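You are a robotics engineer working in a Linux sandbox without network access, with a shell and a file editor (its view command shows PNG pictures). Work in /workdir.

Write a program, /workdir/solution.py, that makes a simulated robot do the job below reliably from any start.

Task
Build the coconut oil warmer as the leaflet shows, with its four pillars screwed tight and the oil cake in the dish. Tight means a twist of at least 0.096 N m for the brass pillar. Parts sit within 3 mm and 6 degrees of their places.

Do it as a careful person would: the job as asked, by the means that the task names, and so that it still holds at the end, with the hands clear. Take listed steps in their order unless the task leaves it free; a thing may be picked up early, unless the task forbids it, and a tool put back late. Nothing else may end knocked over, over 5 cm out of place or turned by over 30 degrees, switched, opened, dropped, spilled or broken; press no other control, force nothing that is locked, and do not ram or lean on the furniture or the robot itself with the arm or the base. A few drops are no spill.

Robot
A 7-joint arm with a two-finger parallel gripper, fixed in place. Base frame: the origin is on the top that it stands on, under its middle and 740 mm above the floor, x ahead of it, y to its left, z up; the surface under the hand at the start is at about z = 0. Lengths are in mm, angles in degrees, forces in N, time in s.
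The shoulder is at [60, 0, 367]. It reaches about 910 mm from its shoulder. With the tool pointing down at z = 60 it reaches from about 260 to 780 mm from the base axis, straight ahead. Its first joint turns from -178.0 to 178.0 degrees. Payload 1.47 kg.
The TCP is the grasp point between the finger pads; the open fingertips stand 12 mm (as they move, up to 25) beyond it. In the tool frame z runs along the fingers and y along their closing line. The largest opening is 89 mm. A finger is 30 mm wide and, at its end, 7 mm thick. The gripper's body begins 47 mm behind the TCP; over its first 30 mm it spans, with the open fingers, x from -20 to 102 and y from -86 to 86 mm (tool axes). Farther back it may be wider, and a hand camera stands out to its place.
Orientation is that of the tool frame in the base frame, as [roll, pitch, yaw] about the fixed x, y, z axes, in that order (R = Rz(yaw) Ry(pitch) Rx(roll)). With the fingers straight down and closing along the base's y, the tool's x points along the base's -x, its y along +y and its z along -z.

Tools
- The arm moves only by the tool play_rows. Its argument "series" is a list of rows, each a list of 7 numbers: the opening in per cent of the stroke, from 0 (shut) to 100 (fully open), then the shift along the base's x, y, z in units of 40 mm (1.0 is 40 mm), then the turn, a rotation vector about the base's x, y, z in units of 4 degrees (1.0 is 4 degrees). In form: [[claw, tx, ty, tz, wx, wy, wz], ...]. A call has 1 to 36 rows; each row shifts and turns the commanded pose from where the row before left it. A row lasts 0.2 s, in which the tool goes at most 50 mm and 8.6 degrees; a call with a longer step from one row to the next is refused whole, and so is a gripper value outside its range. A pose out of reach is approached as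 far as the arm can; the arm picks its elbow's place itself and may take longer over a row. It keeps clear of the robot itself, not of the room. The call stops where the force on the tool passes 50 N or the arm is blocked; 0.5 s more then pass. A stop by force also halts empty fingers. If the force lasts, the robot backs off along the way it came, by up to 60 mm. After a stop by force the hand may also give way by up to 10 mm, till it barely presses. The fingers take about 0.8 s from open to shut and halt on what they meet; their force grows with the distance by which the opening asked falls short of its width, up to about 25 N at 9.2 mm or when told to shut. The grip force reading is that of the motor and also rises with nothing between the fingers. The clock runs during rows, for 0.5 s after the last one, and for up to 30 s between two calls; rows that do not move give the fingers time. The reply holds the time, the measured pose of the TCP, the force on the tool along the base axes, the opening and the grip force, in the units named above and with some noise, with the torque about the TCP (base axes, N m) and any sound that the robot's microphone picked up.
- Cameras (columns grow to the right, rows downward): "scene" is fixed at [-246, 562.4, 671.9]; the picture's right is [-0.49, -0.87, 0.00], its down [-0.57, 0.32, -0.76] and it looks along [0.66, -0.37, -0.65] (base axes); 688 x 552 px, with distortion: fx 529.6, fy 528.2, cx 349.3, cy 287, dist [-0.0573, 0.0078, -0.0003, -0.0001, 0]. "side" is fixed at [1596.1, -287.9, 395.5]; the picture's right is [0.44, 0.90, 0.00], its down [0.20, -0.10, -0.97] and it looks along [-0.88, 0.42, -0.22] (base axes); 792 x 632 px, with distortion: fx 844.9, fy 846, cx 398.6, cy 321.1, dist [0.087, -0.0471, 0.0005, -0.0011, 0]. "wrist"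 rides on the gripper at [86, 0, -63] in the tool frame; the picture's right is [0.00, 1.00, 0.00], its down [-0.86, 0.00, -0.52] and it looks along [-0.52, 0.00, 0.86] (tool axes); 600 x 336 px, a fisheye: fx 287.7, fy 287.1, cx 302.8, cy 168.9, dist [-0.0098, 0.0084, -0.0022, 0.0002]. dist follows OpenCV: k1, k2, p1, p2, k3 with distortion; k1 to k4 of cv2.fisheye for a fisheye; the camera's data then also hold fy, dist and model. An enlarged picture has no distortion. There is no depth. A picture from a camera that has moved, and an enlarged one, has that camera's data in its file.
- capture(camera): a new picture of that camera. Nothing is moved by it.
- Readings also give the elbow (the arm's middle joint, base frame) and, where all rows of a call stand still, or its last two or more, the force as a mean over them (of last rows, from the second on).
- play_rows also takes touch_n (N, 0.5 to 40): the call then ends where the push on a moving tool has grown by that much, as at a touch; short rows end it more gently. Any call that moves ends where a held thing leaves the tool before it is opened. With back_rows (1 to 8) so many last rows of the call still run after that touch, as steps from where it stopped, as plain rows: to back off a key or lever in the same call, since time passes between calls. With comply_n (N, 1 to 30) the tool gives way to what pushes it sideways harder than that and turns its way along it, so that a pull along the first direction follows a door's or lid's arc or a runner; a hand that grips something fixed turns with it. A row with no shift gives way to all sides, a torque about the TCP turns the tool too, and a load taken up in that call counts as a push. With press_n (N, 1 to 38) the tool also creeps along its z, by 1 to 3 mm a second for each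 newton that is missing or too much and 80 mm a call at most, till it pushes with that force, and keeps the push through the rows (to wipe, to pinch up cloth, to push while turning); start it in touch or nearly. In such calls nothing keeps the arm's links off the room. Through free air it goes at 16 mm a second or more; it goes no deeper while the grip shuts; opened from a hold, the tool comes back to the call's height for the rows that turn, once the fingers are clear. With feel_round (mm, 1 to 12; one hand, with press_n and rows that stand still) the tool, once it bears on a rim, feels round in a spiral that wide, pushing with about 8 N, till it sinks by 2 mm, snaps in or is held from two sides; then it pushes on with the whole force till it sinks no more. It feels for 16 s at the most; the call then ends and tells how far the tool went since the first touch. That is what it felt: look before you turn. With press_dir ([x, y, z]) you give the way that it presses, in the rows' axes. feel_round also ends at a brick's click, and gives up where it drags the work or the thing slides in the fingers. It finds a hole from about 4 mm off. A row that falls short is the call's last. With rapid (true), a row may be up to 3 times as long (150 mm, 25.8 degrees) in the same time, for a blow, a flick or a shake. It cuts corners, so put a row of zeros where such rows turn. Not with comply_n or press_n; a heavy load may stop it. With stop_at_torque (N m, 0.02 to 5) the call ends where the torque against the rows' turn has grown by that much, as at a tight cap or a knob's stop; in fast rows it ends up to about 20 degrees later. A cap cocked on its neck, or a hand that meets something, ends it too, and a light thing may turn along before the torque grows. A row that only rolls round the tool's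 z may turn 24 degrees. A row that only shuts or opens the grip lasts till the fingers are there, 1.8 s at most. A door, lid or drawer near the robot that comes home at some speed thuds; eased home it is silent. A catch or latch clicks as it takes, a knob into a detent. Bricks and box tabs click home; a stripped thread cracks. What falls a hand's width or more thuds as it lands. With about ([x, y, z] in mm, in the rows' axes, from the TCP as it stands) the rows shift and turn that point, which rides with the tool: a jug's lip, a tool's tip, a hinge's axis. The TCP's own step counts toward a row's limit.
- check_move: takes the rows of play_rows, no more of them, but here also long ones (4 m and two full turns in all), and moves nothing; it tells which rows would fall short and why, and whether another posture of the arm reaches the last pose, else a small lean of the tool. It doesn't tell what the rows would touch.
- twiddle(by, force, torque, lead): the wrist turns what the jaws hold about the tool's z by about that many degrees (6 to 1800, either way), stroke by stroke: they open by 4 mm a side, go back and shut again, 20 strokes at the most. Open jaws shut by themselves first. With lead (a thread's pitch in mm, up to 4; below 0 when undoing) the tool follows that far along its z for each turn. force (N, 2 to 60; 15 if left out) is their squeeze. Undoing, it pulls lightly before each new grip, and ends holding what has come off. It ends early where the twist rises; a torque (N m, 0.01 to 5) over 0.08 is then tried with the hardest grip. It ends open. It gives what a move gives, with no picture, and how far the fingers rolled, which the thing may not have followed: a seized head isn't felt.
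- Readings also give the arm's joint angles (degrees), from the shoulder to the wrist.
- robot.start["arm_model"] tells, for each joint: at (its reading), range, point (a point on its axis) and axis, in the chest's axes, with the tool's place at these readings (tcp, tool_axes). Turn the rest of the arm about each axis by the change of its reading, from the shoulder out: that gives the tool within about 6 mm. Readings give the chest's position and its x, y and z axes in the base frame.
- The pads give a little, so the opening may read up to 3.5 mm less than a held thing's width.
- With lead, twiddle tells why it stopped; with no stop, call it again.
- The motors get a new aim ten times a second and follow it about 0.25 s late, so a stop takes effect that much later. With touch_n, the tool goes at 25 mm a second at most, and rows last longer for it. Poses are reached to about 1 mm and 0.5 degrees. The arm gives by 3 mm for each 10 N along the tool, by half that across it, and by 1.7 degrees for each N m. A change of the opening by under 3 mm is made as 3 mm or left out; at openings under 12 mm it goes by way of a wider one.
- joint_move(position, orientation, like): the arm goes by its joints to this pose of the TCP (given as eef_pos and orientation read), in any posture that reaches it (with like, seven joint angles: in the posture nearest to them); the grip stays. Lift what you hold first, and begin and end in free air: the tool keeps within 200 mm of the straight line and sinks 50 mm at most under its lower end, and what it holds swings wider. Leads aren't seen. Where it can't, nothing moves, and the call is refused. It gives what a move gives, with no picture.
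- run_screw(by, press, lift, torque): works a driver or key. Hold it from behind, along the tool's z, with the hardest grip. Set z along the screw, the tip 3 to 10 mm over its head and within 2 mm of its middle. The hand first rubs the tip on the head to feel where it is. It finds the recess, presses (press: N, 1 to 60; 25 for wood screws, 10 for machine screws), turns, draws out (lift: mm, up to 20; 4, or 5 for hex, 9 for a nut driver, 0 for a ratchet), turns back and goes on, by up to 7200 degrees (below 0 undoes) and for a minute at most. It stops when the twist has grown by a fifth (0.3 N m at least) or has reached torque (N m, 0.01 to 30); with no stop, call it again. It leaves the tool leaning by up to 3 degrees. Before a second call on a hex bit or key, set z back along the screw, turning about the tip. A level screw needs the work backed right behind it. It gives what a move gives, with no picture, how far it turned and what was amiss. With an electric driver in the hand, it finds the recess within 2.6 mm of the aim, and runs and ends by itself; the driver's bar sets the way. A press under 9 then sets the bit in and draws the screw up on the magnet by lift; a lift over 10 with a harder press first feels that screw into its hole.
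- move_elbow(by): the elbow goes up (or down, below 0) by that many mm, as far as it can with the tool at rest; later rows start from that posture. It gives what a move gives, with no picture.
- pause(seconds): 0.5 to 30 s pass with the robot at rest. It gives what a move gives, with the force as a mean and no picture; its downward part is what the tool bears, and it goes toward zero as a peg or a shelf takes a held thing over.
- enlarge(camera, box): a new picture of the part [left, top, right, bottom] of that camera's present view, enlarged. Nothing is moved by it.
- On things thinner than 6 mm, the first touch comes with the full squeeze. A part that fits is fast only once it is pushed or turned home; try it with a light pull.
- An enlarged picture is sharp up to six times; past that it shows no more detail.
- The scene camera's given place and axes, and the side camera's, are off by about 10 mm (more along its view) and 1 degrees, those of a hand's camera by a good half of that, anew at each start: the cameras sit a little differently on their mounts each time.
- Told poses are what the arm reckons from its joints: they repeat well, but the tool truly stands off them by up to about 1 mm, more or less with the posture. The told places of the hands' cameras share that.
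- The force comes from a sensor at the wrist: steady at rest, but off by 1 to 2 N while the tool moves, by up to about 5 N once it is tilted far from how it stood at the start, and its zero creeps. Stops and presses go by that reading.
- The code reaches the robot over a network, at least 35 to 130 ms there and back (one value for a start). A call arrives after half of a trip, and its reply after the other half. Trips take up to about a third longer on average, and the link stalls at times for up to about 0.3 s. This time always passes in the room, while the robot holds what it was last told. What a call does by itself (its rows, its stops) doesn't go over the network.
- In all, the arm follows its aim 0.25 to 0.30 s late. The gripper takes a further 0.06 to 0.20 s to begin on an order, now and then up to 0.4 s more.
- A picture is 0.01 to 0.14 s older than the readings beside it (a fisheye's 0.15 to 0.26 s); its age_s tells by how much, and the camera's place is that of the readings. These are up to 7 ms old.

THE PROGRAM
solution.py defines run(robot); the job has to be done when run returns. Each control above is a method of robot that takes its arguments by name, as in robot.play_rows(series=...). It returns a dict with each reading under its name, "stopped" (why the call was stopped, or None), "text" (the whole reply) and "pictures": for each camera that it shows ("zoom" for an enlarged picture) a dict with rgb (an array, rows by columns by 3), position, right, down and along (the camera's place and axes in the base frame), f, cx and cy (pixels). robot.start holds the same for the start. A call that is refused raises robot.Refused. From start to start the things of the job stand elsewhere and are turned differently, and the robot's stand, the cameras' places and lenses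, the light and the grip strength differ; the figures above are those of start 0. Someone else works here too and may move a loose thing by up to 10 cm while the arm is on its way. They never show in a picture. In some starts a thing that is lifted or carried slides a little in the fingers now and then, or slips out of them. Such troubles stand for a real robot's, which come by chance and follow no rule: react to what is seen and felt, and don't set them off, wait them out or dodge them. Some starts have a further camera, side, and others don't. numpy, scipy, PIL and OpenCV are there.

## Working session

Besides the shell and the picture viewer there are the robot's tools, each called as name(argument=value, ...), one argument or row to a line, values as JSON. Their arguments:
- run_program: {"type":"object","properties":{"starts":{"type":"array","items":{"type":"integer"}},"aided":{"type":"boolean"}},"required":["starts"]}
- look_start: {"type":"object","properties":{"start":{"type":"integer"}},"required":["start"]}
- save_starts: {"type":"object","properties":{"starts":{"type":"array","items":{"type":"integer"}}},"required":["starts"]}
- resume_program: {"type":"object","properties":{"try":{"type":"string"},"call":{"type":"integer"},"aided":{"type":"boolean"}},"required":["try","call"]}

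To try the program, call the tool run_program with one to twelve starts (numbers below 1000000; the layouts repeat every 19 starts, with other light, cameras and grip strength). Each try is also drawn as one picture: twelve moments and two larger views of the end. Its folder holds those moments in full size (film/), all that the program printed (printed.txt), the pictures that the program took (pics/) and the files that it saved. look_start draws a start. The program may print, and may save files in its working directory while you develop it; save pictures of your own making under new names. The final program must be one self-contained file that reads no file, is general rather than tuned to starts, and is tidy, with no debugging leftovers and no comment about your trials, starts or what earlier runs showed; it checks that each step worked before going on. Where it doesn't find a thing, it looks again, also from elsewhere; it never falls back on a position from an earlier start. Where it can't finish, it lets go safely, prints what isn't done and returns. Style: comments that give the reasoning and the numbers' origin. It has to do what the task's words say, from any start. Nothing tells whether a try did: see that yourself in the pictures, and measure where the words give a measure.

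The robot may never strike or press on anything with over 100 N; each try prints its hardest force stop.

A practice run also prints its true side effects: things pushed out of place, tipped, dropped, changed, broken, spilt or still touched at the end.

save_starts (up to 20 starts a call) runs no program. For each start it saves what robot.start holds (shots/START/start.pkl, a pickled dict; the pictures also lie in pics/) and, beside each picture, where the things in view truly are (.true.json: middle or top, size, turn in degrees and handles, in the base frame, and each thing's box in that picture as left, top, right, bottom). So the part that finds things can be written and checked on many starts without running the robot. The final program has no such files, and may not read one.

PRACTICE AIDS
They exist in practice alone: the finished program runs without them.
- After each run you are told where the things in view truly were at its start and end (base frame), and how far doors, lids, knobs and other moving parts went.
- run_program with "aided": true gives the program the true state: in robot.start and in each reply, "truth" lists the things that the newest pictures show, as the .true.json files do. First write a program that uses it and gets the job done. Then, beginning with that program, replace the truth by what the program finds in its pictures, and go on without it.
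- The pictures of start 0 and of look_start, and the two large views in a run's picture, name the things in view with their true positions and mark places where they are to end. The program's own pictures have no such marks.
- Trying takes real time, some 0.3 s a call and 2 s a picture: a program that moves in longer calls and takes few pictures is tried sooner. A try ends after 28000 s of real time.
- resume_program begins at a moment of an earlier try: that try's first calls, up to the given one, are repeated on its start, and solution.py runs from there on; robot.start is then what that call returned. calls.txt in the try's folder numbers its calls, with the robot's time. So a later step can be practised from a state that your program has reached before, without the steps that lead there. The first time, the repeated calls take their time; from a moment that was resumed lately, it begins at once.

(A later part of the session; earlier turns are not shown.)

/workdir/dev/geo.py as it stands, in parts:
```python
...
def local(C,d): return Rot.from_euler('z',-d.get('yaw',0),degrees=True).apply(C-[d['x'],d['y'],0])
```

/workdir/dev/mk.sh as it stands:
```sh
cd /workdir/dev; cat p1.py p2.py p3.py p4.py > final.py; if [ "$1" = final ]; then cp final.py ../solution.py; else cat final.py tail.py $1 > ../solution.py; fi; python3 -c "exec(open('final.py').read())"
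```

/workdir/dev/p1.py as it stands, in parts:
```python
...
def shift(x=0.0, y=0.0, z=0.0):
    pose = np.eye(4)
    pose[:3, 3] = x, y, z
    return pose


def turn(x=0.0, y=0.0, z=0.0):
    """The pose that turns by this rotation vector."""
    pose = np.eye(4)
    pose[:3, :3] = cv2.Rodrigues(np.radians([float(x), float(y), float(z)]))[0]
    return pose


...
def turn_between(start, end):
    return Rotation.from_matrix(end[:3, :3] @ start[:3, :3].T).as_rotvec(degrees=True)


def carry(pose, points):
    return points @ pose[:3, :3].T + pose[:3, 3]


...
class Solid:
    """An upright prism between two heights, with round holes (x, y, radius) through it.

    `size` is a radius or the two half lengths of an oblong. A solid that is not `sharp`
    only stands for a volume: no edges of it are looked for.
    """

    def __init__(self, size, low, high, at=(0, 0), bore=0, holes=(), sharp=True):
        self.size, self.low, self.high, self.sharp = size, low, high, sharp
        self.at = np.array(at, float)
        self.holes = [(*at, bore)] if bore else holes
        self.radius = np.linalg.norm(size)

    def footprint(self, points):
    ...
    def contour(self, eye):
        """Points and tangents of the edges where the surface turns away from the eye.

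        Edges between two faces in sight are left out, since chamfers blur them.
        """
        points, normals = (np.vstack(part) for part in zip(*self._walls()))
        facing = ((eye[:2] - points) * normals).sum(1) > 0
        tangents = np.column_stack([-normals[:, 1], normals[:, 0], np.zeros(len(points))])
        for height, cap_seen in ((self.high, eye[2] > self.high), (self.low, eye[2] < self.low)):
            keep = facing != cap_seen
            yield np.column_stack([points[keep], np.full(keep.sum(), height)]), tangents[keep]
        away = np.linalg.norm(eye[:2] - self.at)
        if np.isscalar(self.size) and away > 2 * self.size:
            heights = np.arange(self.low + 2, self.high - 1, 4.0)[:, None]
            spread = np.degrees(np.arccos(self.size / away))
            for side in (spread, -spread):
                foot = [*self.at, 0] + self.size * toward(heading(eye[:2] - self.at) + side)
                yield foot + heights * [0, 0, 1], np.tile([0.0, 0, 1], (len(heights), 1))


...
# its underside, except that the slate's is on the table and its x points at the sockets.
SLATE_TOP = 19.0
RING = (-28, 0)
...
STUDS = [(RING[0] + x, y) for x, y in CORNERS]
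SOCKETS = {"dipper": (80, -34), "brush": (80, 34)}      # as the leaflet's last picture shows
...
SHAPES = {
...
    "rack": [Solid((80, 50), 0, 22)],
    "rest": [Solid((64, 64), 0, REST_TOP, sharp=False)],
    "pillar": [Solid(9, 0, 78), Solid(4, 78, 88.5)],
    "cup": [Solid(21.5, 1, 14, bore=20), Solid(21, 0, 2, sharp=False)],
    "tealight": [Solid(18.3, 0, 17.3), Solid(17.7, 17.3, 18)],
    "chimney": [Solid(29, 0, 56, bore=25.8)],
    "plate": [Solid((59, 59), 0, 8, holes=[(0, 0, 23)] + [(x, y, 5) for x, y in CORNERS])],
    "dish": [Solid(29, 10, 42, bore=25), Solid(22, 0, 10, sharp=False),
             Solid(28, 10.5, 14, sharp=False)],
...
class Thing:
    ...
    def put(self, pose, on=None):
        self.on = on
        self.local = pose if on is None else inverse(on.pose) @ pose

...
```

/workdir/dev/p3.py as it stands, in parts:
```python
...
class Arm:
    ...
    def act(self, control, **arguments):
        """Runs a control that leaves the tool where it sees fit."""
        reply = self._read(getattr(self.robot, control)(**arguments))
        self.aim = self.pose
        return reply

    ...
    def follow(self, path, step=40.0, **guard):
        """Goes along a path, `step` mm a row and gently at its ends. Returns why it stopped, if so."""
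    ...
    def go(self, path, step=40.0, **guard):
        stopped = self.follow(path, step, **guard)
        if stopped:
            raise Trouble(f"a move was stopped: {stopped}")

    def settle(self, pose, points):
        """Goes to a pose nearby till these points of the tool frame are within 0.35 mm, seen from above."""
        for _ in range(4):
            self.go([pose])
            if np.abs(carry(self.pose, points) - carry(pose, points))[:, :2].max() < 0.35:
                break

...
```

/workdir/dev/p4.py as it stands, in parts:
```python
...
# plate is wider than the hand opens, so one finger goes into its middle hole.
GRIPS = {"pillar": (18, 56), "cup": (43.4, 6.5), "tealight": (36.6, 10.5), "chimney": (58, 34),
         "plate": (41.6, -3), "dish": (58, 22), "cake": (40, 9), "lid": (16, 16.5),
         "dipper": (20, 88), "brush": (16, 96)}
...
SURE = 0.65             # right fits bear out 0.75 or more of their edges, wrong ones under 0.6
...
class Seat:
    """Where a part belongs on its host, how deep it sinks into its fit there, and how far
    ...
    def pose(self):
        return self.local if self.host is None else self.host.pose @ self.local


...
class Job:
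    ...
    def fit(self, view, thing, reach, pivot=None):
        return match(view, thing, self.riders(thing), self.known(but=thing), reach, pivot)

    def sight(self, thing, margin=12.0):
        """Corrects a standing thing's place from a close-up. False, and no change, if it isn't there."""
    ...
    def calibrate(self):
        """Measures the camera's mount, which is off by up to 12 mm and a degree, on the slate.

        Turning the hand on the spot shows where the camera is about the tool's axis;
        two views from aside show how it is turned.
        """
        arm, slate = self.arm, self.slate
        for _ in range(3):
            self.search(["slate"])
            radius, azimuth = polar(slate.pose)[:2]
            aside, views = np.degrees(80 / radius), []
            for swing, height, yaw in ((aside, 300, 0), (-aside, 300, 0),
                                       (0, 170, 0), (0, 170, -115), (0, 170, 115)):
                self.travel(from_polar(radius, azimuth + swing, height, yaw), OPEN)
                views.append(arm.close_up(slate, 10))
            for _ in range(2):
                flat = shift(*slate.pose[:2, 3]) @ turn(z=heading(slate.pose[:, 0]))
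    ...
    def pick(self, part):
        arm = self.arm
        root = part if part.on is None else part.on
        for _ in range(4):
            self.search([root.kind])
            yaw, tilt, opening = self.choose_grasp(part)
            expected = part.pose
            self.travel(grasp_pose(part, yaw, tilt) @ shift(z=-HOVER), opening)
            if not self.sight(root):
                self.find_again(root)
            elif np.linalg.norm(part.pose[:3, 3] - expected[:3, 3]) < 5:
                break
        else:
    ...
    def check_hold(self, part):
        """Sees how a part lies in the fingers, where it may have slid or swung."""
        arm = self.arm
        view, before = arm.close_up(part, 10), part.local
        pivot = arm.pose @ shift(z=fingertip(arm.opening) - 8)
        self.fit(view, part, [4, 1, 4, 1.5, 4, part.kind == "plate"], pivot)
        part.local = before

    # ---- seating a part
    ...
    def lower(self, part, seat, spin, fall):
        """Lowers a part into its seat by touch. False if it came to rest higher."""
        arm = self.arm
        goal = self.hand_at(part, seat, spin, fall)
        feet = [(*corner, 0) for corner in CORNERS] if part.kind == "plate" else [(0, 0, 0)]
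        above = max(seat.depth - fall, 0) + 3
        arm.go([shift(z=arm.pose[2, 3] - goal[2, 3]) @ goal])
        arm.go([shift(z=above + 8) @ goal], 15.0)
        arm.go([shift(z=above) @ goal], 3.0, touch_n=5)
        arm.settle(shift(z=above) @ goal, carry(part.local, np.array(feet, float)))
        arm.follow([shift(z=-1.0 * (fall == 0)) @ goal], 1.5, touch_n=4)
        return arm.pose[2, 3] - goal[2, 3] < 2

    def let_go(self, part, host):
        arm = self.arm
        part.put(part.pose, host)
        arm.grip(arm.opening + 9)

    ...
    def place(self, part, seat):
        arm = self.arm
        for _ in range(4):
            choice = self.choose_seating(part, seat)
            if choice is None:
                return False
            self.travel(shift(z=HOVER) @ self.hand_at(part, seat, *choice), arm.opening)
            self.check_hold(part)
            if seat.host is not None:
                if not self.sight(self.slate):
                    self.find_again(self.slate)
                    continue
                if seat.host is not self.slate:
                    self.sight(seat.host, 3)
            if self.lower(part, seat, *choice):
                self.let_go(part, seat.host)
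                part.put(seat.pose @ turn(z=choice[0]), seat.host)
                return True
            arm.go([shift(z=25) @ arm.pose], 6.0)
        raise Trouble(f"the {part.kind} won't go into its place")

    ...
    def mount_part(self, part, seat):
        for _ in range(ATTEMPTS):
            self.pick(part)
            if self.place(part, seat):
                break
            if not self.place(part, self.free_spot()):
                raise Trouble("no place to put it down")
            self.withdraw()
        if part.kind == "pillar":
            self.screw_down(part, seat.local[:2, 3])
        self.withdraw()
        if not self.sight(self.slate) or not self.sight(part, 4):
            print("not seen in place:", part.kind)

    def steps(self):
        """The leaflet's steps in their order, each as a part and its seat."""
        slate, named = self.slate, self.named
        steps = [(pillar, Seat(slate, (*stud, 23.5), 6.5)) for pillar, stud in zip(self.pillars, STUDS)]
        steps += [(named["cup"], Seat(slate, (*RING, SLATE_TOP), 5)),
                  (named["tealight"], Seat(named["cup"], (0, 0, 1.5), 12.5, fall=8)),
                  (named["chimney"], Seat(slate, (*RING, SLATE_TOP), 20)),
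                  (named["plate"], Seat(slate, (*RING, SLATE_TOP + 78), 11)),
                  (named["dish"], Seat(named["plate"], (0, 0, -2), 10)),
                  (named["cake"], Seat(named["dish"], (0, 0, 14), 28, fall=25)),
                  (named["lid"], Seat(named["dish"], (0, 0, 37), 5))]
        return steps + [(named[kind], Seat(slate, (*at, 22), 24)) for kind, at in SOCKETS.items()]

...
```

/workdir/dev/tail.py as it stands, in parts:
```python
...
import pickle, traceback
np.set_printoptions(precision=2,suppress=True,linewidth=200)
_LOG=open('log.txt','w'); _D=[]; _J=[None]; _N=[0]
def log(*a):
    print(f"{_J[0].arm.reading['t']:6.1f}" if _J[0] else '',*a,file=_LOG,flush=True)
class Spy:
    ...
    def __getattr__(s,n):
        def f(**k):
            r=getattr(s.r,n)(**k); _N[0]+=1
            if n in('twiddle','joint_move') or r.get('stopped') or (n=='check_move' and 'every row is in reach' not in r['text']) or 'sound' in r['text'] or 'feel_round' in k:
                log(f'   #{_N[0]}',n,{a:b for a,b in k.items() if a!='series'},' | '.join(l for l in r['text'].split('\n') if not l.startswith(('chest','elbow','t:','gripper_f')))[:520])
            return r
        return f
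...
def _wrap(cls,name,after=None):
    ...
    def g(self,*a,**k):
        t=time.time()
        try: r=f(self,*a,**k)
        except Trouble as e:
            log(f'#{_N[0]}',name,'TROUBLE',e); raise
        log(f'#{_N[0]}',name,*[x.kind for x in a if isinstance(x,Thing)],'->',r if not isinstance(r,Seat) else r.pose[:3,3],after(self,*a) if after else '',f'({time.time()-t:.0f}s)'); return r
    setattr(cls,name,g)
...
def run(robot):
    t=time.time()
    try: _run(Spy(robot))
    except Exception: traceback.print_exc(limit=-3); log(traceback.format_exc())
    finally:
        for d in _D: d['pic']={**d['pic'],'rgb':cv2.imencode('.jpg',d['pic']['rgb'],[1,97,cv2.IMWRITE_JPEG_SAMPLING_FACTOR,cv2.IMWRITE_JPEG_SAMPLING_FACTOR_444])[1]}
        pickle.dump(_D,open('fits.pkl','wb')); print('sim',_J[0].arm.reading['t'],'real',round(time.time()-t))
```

View /workdir/v/a.png

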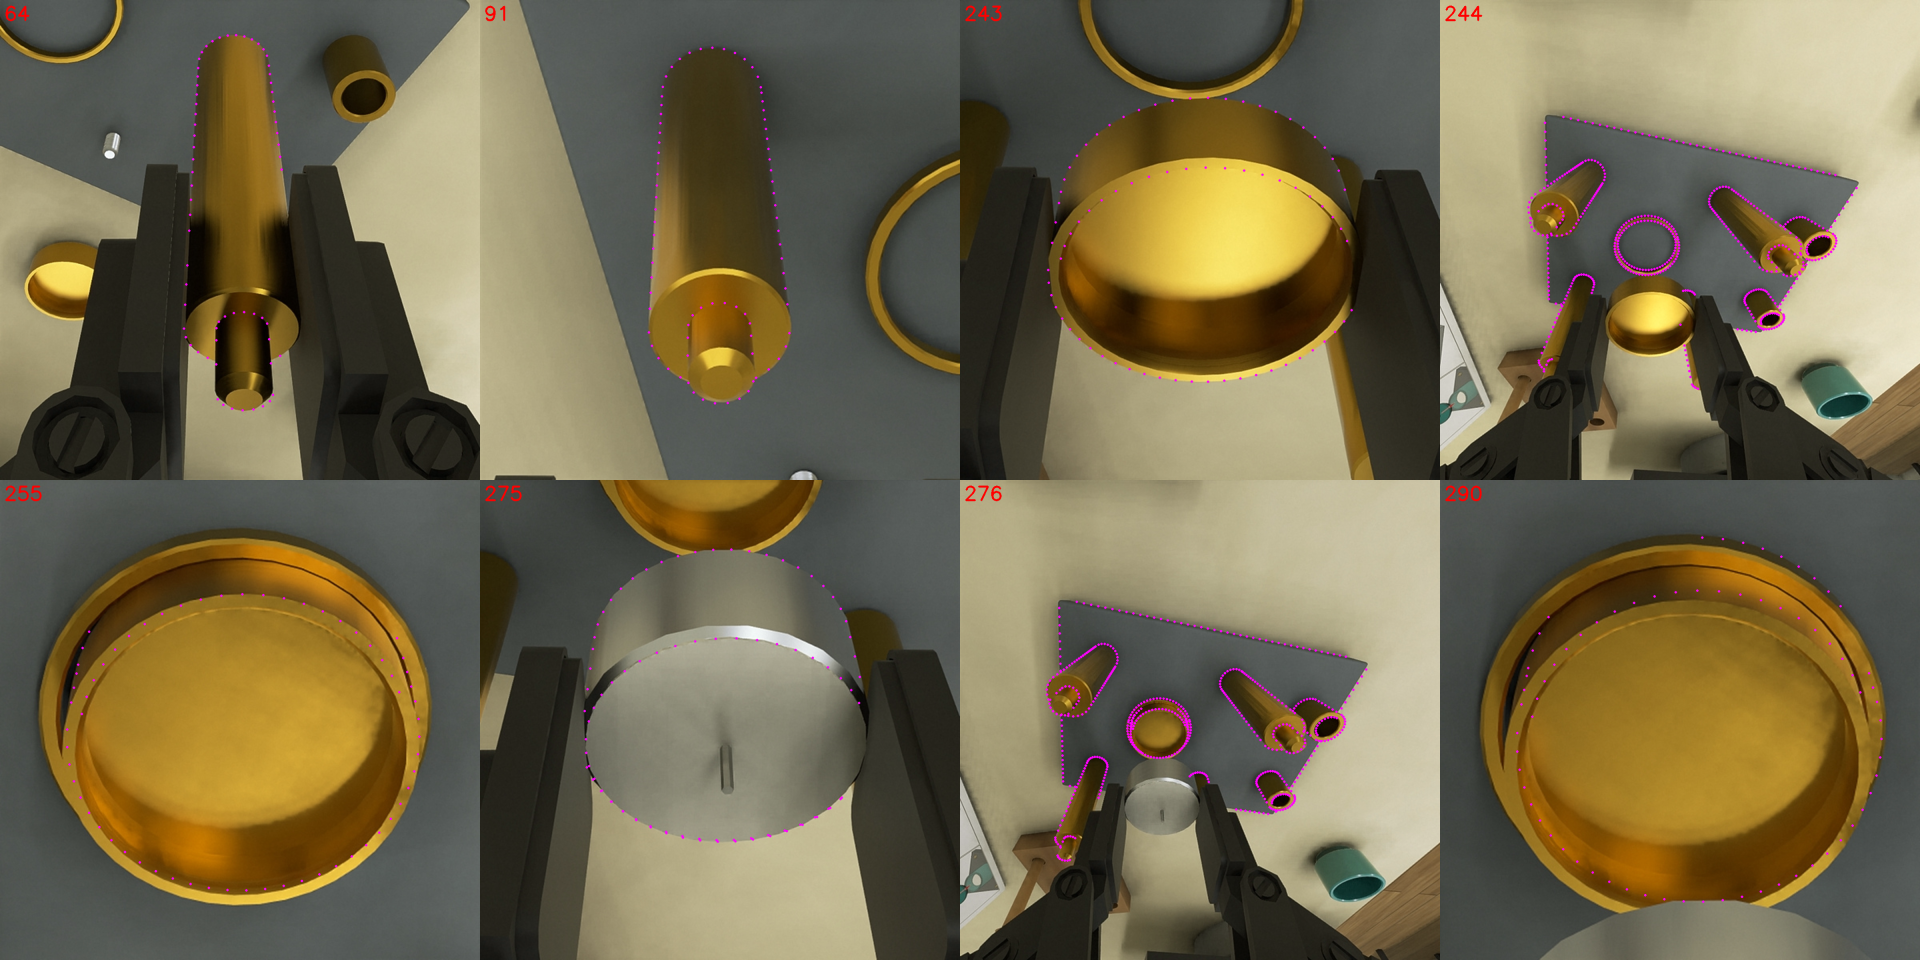

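```bash
cd /workdir/dev; python3 - <<'E'
s=open('p1.py').read()
s=s.replace("SLATE_TOP = 19.0","SLATE_TOP = 20.0")
s=s.replace('''    "slate": [Solid((105, 75), 3, SLATE_TOP), Solid(24.8, 19.5, 24, RING, bore=22.8)]
    + [Solid(2.6, 19.5, 29.6, at) for at in STUDS]
    + [Solid(10.5, 19.6, 46, at, bore=7.5) for at in SOCKETS.values()],''','''    "slate": [Solid((105, 75), 3, 19), Solid(24.8, SLATE_TOP, 24, RING, bore=22.8)]
    + [Solid(3, SLATE_TOP, 28.8, at) for at in STUDS]
    + [Solid(10.5, SLATE_TOP, 46, at, bore=7.5) for at in SOCKETS.values()],''')
s=s.replace('''[Solid(9, 0, 78), Solid(4, 78, 88.5)]''','''[Solid(9, 0.4, 77.6), Solid(4, 78, 87.5), Solid(2.6, 87.5, 89, sharp=False)]''')
s=s.replace('''[Solid(21.5, 1, 14, bore=20), Solid(21, 0, 2, sharp=False)]''','''[Solid(21.7, 1, 14, bore=20, rim=True), Solid(21, 0, 6, sharp=False)]''')
s=s.replace('''[Solid(18.3, 0, 17.3), Solid(17.7, 17.3, 18)]''','''[Solid(18.3, 0.3, 17), Solid(17.7, 18, 18, rim=True)]''')
s=s.replace('''[Solid(29, 0, 56, bore=25.8)]''','''[Solid(29, 0, 56, bore=25.8, rim=True)]''')
s=s.replace('''[Solid(29, 10, 42, bore=25), Solid''','''[Solid(29, 11, 41.3, bore=25), Solid''')
s=s.replace("holes=(), sharp=True):\n        self.size, self.low, self.high, self.sharp = size, low, high, sharp","holes=(), sharp=True, rim=False):\n        self.size, self.low, self.high, self.sharp, self.rim = size, low, high, sharp, rim")
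s=s.replace("    only stands for a volume: no edges of it are looked for.\n","    only stands for a volume: no edges of it are looked for. A `rim` shows all round.\n")
s=s.replace("            keep = facing != cap_seen\n","            keep = (facing != cap_seen) | (self.rim and cap_seen)\n")
open('p1.py','w').write(s)
s=open('p4.py').read()
s=s.replace('''"cup": (43.4, 6.5), "tealight": (36.6, 10.5)''','''"cup": (43.4, 5.5), "tealight": (36.6, 7)''').replace('"cake": (40, 9)','"cake": (40, 7)')
s=s.replace('''        self.fit(view, part, [4, 1, 4, 1.5, 4, part.kind == "plate"], pivot)
        part.local = before
''','''        for reach in ([4, 1, 4, 1.5, 4], [12, 1, 12, 1.5, 20]):
            if self.fit(view, part, [*reach, part.kind == "plate"], pivot) > SURE:
                if np.linalg.norm(part.local[:3, 3] - before[:3, 3]) < 3 and np.linalg.norm(turn_between(before, part.local)) < 5:
                    part.local = shift(y=part.local[1, 3] - before[1, 3]) @ before
                return
            part.local = before
''')
s=s.replace('''        arm.go([shift(z=above) @ goal], 3.0, touch_n=5)
        arm.settle(shift(z=above) @ goal, carry(part.local, np.array(feet, float)))
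        arm.follow([shift(z=-1.0 * (fall == 0)) @ goal], 1.5, touch_n=4)
        return arm.pose[2, 3] - goal[2, 3] < 2
''','''        if arm.follow([shift(z=above) @ goal], 3.0, touch_n=5):
            return False
        arm.settle(shift(z=above) @ goal, carry(part.local, np.array(feet, float)))
        arm.follow([shift(z=-2.0 * (fall == 0)) @ goal], 1.5, touch_n=4)
        if arm.pose[2, 3] - goal[2, 3] > 2.5:
            arm.act("play_rows", series=[[0, 0, 0, 0, 0, 0, 0]] * 5, press_n=8, feel_round=3, press_dir=[0, 0, -1])
        return arm.pose[2, 3] - goal[2, 3] < 2.5
''')
s=s.replace('''                if seat.host is not self.slate:
                    self.sight(seat.host, 3)''','''                if seat.host is not self.slate:
                    self.sight(seat.host, 1.5)''')
s=s.replace("Seat(slate, (*stud, 23.5), 6.5)","Seat(slate, (*stud, 24), 6)").replace("Seat(slate, (*RING, SLATE_TOP), 5)","Seat(slate, (*RING, SLATE_TOP), 4)").replace('''(0, 0, 1.5), 12.5, fall=8)''','''(0, 0, 6), 8, fall=5)''').replace("Seat(slate, (*RING, SLATE_TOP), 20)","Seat(slate, (*RING, SLATE_TOP), 14)").replace("(0, 0, 14), 28, fall=25)","(0, 0, 16), 26, fall=25)").replace("self.sight(part, 4)","self.sight(part, 2.5)")
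s=s.replace('''                self.let_go(part, seat.host)
                part.put(seat.pose @ turn(z=choice[0]), seat.host)''','''                self.let_go(part, seat.host)
                off = np.clip(part.pose[:2, 3] - seat.pose[:2, 3], -1, 1) * (part.kind != "pillar")
                part.put(shift(*off) @ seat.pose @ turn(z=choice[0]), seat.host)''')
s=s.replace("        for _ in range(4):\n            choice = self.choose_seating","        for _ in range(3):\n            choice = self.choose_seating")
open('p4.py','w').write(s)
s=open('tail.py').read()
s=s.replace("""' | '.join(l for l in r['text'].split('\\n') if not l.startswith(('chest','elbow','t:','gripper_f')))[:520])""","""' | '.join(l for l in r['text'].split('\\n') if not l.startswith(('chest','elbow','t:','gripper_f','joint','orientation','mean f','torque'))).replace('the force on the tool changed by as much as was asked','TOUCH').replace("; the commanded pose now lies on the row's line, as far along as the tool got",'')[:520])""")
s=s.replace("""    except Exception: traceback.print_exc(limit=-3); log(traceback.format_exc())""","""    except Exception as e:
        print('END',repr(e)[:200]); log('END',repr(e),[f'{f.name}:{f.lineno}' for f in traceback.extract_tb(e.__traceback__) if f.name not in 'gf'])
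        robot.capture(camera='wrist'); robot.capture(camera='scene')""")
s=s.replace("""        except Trouble as e:
            log(f'#{_N[0]}',name,'TROUBLE',e); raise""","""        except Trouble as e:
            if not hasattr(e,'seen'): e.seen=1; log(f'#{_N[0]}',name,'TROUBLE',e)
            raise""").replace("np.set_printoptions(precision=2,","np.set_printoptions(legacy='1.25',precision=2,")
open('tail.py','w').write(s)
E
sh mk.sh
```

```text
(no output)
```

run_program(
  starts=[0,3,5,6,12,18],
)

```text
start 0: the program ran to its end; ended at 881 s after 404 calls; force stops 0; side effects: warmer plate is still touched; picture: runs/011_start0/film.png
truly, at the start (base frame, mm): slate base middle [425.0, 219.0, 23.0], turned -92.0 degrees; candle cup middle [275.0, 182.0, 7.0], turned 93.0 degrees; tealight middle [553.0, 68.0, 9.0], turned 138.0 degrees; glass chimney middle [842.0, 289.0, 28.0], turned 140.0 degrees; top plate middle [632.0, 302.0, 16.0], turned 3.0 degrees; teal dish middle [268.0, -6.0, 21.0], turned 129.0 degrees; coconut oil cake middle [43.0, 372.0, 9.0], turned -141.0 degrees; teal lid middle [707.0, 434.0, 15.0], turned -36.0 degrees; round brush middle [180.0, 341.0, 69.0], turned 19.0 degrees; oil dipper middle [233.0, 359.0, 63.0], turned 19.0 degrees; brass pillar middle [144.0, 270.0, 50.0], turned 19.0 degrees; brass pillar middle [197.0, 288.0, 50.0], turned 19.0 degrees; brass pillar middle [251.0, 306.0, 50.0], turned 19.0 degrees; brass pillar middle [127.0, 323.0, 50.0], turned 19.0 degrees; plate rest middle [632.0, 302.0, 6.0], turned 3.0 degrees; leaflet middle [336.0, 528.0, 133.0], turned 2.0 degrees
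truly, at the end (base frame, mm): slate base middle [425.0, 218.0, 23.0], turned -92.0 degrees; candle cup middle [425.0, 246.0, 27.0], turned 62.0 degrees; tealight middle [425.0, 247.0, 35.0], turned 136.0 degrees; glass chimney middle [426.0, 246.0, 48.0], turned 158.0 degrees; top plate middle [183.0, 209.0, 405.0], turned 50.0 degrees; teal dish middle [268.0, -6.0, 21.0], turned 129.0 degrees; coconut oil cake middle [43.0, 372.0, 9.0], turned -141.0 degrees; teal lid middle [707.0, 434.0, 15.0], turned -36.0 degrees; round brush middle [180.0, 341.0, 69.0], turned 18.0 degrees; oil dipper middle [233.0, 358.0, 63.0], turned 18.0 degrees; brass pillar middle [470.0, 198.0, 65.0], turned -42.0 degrees; brass pillar middle [378.0, 201.0, 65.0], turned -23.0 degrees; brass pillar middle [381.0, 293.0, 65.0], turned -30.0 degrees; brass pillar middle [473.0, 290.0, 65.0], turned 4.0 degrees; parts block middle [188.0, 314.0, 11.0], turned 18.0 degrees
END Trouble("the plate won't go into its place")
sim 879.5 real 1376

start 3: the program ran to its end; ended at 65 s after 47 calls; force stops 0; side effects: none; picture: runs/011_start3/film.png
truly, at the start (base frame, mm): slate base middle [422.0, 105.0, 23.0], turned -173.0 degrees; candle cup middle [443.0, 367.0, 7.0], turned 109.0 degrees; tealight middle [221.0, 248.0, 9.0], turned -178.0 degrees; glass chimney middle [296.0, 322.0, 28.0], turned 160.0 degrees; top plate middle [210.0, 136.0, 16.0], turned -172.0 degrees; teal dish middle [688.0, 119.0, 21.0], turned 81.0 degrees; coconut oil cake middle [831.0, 177.0, 9.0], turned -130.0 degrees; teal lid middle [192.0, -4.0, 15.0], turned -151.0 degrees; round brush middle [595.0, 265.0, 69.0], turned -161.0 degrees; oil dipper middle [542.0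, 247.0, 63.0], turned -161.0 degrees; brass pillar middle [630.0, 337.0, 50.0], turned -161.0 degrees; brass pillar middle [577.0, 318.0, 50.0], turned -161.0 degrees; brass pillar middle [524.0, 300.0, 50.0], turned -161.0 degrees; brass pillar middle [648.0, 284.0, 50.0], turned -161.0 degrees; plate rest middle [210.0, 136.0, 6.0], turned -172.0 degrees; leaflet middle [492.0, -167.0, 133.0], turned 168.0 degrees
truly, at the end (base frame, mm): slate base middle [422.0, 105.0, 23.0], turned -173.0 degrees; candle cup middle [443.0, 367.0, 7.0], turned 109.0 degrees; tealight middle [221.0, 248.0, 9.0], turned -178.0 degrees; glass chimney middle [296.0, 322.0, 28.0], turned 160.0 degrees; top plate middle [210.0, 136.0, 16.0], turned -172.0 degrees; teal dish middle [688.0, 119.0, 21.0], turned 81.0 degrees; coconut oil cake middle [831.0, 177.0, 9.0], turned -130.0 degrees; teal lid middle [192.0, -4.0, 15.0], turned -151.0 degrees; round brush middle [595.0, 265.0, 69.0], turned -161.0 degrees; oil dipper middle [542.0, 247.0, 63.0], turned -161.0 degrees; brass pillar middle [630.0, 337.0, 50.0], turned -161.0 degrees; brass pillar middle [577.0, 318.0, 50.0], turned -161.0 degrees; brass pillar middle [524.0, 300.0, 50.0], turned -161.0 degrees; brass pillar middle [648.0, 284.0, 50.0], turned -161.0 degrees; parts block middle [586.0, 292.0, 11.0], turned -161.0 degrees
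END Trouble('no clear route')
sim 59.5 real 106

start 5: the program ran to its end; ended at 841 s after 375 calls; force stops 0; side effects: warmer plate is still touched; picture: runs/011_start5/film.png
truly, at the start (base frame, mm): slate base middle [515.0, 311.0, 23.0], turned -92.0 degrees; candle cup middle [543.0, 102.0, 7.0], turned 104.0 degrees; tealight middle [870.0, 24.0, 9.0], turned -137.0 degrees; glass chimney middle [661.0, 303.0, 28.0], turned -162.0 degrees; top plate middle [807.0, 292.0, 16.0], turned 24.0 degrees; teal dish middle [204.0, -13.0, 21.0], turned -13.0 degrees; coconut oil cake middle [303.0, 359.0, 9.0], turned -167.0 degrees; teal lid middle [697.0, 51.0, 15.0], turned -69.0 degrees; round brush middle [292.0, 233.0, 69.0], turned -4.0 degrees; oil dipper middle [348.0, 229.0, 63.0], turned -4.0 degrees; brass pillar middle [232.0, 181.0, 50.0], turned -4.0 degrees; brass pillar middle [288.0, 177.0, 50.0], turned -4.0 degrees; brass pillar middle [344.0, 173.0, 50.0], turned -4.0 degrees; brass pillar middle [236.0, 237.0, 50.0], turned -4.0 degrees; parts block middle [290.0, 205.0, 11.0], turned -4.0 degrees; leaflet middle [446.0, 594.0, 133.0], turned 1.0 degrees
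truly, at the end (base frame, mm): slate base middle [514.0, 311.0, 23.0], turned -92.0 degrees; candle cup middle [515.0, 338.0, 27.0], turned 102.0 degrees; tealight middle [516.0, 337.0, 35.0], turned -98.0 degrees; glass chimney middle [516.0, 339.0, 48.0], turned 176.0 degrees; top plate middle [280.0, 157.0, 404.0], turned 29.0 degrees; teal dish middle [204.0, -13.0, 21.0], turned -13.0 degrees; coconut oil cake middle [303.0, 359.0, 9.0], turned -167.0 degrees; teal lid middle [697.0, 51.0, 15.0], turned -69.0 degrees; round brush middle [292.0, 233.0, 69.0], turned -4.0 degrees; oil dipper middle [348.0, 229.0, 63.0], turned -4.0 degrees; brass pillar middle [559.0, 291.0, 65.0], turned -42.0 degrees; brass pillar middle [467.0, 294.0, 65.0], turned -22.0 degrees; brass pillar middle [471.0, 386.0, 65.0], turned -20.0 degrees; brass pillar middle [563.0, 383.0, 65.0], turned 3.0 degrees; parts block middle [290.0, 205.0, 11.0], turned -4.0 degrees
END Trouble("the plate won't go into its place")
sim 839.6 real 1251

start 6: the program ran to its end; ended at 801 s after 279 calls; force stops 0; side effects: none; picture: runs/011_start6/film.png
truly, at the start (base frame, mm): slate base middle [517.0, -164.0, 23.0], turned 128.0 degrees; candle cup middle [503.0, 162.0, 7.0], turned 117.0 degrees; tealight middle [798.0, -178.0, 9.0], turned -150.0 degrees; glass chimney middle [883.0, -72.0, 28.0], turned -165.0 degrees; top plate middle [678.0, 59.0, 16.0], turned -18.0 degrees; teal dish middle [183.0, 29.0, 21.0], turned -9.0 degrees; coconut oil cake middle [45.0, -176.0, 9.0], turned -145.0 degrees; teal lid middle [828.0, 94.0, 15.0], turned 15.0 degrees; round brush middle [371.0, 125.0, 69.0], turned -28.0 degrees; oil dipper middle [420.0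, 98.0, 63.0], turned -28.0 degrees; brass pillar middle [295.0, 102.0, 50.0], turned -28.0 degrees; brass pillar middle [344.0, 75.0, 50.0], turned -28.0 degrees; brass pillar middle [394.0, 49.0, 50.0], turned -28.0 degrees; brass pillar middle [321.0, 151.0, 50.0], turned -28.0 degrees; leaflet middle [401.0, 311.0, 133.0], turned 2.0 degrees; parts block middle [358.0, 100.0, 11.0], turned -28.0 degrees
truly, at the end (base frame, mm): slate base middle [515.0, -165.0, 23.0], turned 128.0 degrees; candle cup middle [531.0, -187.0, 27.0], turned 60.0 degrees; tealight middle [798.0, -178.0, 9.0], turned -150.0 degrees; glass chimney middle [883.0, -72.0, 28.0], turned -165.0 degrees; top plate middle [678.0, 59.0, 16.0], turned -18.0 degrees; teal dish middle [183.0, 29.0, 21.0], turned -9.0 degrees; coconut oil cake middle [45.0, -176.0, 9.0], turned -145.0 degrees; teal lid middle [828.0, 94.0, 15.0], turned 15.0 degrees; round brush middle [371.0, 125.0, 69.0], turned -28.0 degrees; oil dipper middle [420.0, 98.0, 63.0], turned -28.0 degrees; brass pillar middle [468.0, -179.0, 65.0], turned -92.0 degrees; brass pillar middle [540.0, -122.0, 65.0], turned -64.0 degrees; brass pillar middle [597.0, -195.0, 65.0], turned -98.0 degrees; brass pillar middle [524.0, -251.0, 65.0], turned -66.0 degrees; plate rest middle [678.0, 59.0, 6.0], turned -18.0 degrees; parts block middle [358.0, 100.0, 11.0], turned -28.0 degrees
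END Trouble('a move was stopped: fell short')
sim 800.7 real 1163

start 12: the program ran to its end; ended at 61 s after 47 calls; force stops 0; side effects: none; picture: runs/011_start12/film.png
truly, at the start (base frame, mm): slate base middle [542.0, 63.0, 23.0], turned 87.0 degrees; candle cup middle [445.0, 383.0, 7.0], turned 173.0 degrees; tealight middle [149.0, 256.0, 9.0], turned 74.0 degrees; glass chimney middle [285.0, 323.0, 28.0], turned 156.0 degrees; top plate middle [305.0, 66.0, 16.0], turned 159.0 degrees; teal dish middle [868.0, 36.0, 21.0], turned 147.0 degrees; coconut oil cake middle [630.0, 360.0, 9.0], turned 145.0 degrees; teal lid middle [384.0, 233.0, 15.0], turned 171.0 degrees; round brush middle [752.0, 199.0, 69.0], turned -173.0 degrees; oil dipper middle [696.0, 192.0, 63.0], turned -173.0 degrees; brass pillar middle [800.0, 261.0, 50.0], turned -173.0 degrees; brass pillar middle [745.0, 254.0, 50.0], turned -173.0 degrees; brass pillar middle [689.0, 247.0, 50.0], turned -173.0 degrees; brass pillar middle [807.0, 205.0, 50.0], turned -173.0 degrees
truly, at the end (base frame, mm): slate base middle [542.0, 63.0, 23.0], turned 87.0 degrees; candle cup middle [445.0, 383.0, 7.0], turned 173.0 degrees; tealight middle [149.0, 256.0, 9.0], turned 74.0 degrees; glass chimney middle [285.0, 323.0, 28.0], turned 156.0 degrees; top plate middle [305.0, 66.0, 16.0], turned 159.0 degrees; teal dish middle [868.0, 36.0, 21.0], turned 147.0 degrees; coconut oil cake middle [630.0, 360.0, 9.0], turned 145.0 degrees; teal lid middle [384.0, 233.0, 15.0], turned 171.0 degrees; round brush middle [752.0, 199.0, 69.0], turned -173.0 degrees; oil dipper middle [696.0, 192.0, 63.0], turned -173.0 degrees; brass pillar middle [800.0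, 261.0, 50.0], turned -173.0 degrees; brass pillar middle [745.0, 254.0, 50.0], turned -173.0 degrees; brass pillar middle [689.0, 247.0, 50.0], turned -173.0 degrees; brass pillar middle [807.0, 205.0, 50.0], turned -173.0 degrees
END Trouble('no clear route')
sim 55.3 real 101

start 18: the program ran to its end; ended at 67 s after 49 calls; force stops 0; side effects: pressed on back wall south with the arm or base; picture: runs/011_start18/film.png
truly, at the start (base frame, mm): slate base middle [465.0, 282.0, 23.0], turned 179.0 degrees; candle cup middle [457.0, 151.0, 7.0], turned 157.0 degrees; tealight middle [276.0, 372.0, 9.0], turned 139.0 degrees; glass chimney middle [442.0, 486.0, 28.0], turned -155.0 degrees; top plate middle [215.0, 239.0, 16.0], turned 179.0 degrees; teal dish middle [722.0, 501.0, 21.0], turned -78.0 degrees; coconut oil cake middle [679.0, 5.0, 9.0], turned -31.0 degrees; teal lid middle [330.0, 478.0, 15.0], turned 140.0 degrees; round brush middle [699.0, 258.0, 69.0], turned -163.0 degrees; oil dipper middle [646.0, 241.0, 63.0], turned -163.0 degrees; brass pillar middle [736.0, 327.0, 50.0], turned -163.0 degrees; brass pillar middle [683.0, 311.0, 50.0], turned -163.0 degrees; brass pillar middle [629.0, 295.0, 50.0], turned -163.0 degrees; brass pillar middle [753.0, 274.0, 50.0], turned -163.0 degrees; leaflet middle [405.0, -25.0, 133.0], turned 178.0 degrees
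truly, at the end (base frame, mm): slate base middle [465.0, 282.0, 23.0], turned 179.0 degrees; candle cup middle [457.0, 151.0, 7.0], turned 157.0 degrees; tealight middle [276.0, 372.0, 9.0], turned 139.0 degrees; glass chimney middle [442.0, 486.0, 28.0], turned -155.0 degrees; top plate middle [215.0, 239.0, 16.0], turned 179.0 degrees; teal dish middle [722.0, 501.0, 21.0], turned -78.0 degrees; coconut oil cake middle [679.0, 5.0, 9.0], turned -31.0 degrees; teal lid middle [330.0, 478.0, 15.0], turned 140.0 degrees; round brush middle [699.0, 258.0, 69.0], turned -163.0 degrees; oil dipper middle [646.0, 241.0, 63.0], turned -163.0 degrees; brass pillar middle [736.0, 327.0, 50.0], turned -163.0 degrees; brass pillar middle [683.0, 311.0, 50.0], turned -163.0 degrees; brass pillar middle [629.0, 295.0, 50.0], turned -163.0 degrees; brass pillar middle [753.0, 274.0, 50.0], turned -163.0 degrees
END Trouble('no clear route')
sim 62.7 real 106
```

```bash
cd /workdir; ls; ls dev runs; wc -l dev/p*.py
```

```text
dev
kin0.py
pics
runs
shots
solution.py
start0
v
dev:
base0.pkl
base1.pkl
base2.pkl
c1.py
e1.py
e2.py
e3.py
e4.py
final.py
g1.py
g2.py
g3.py
g4.py
geo.py
lib0.py
mk.sh
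mont.py
p1.py
p2.py
p3.py
p4.py
s1.py
s2.py
s3.py
sh.py
t1.py
t2.py
t3.py
t4.py
t5.py
tail.py
tr.py

runs:
002_start0
003_start3
004_start0
005_start0
006_start0
007_start2
007_start3
007_start4
007_start5
007_start6
007_start7
008_start0
008_start12
008_start5
009_start0
010_start0
011_start0
011_start12
011_start18
011_start3
011_start5
011_start6
  261 dev/p1.py
  292 dev/p2.py
  178 dev/p3.py
  465 dev/p4.py
 1196 total
```

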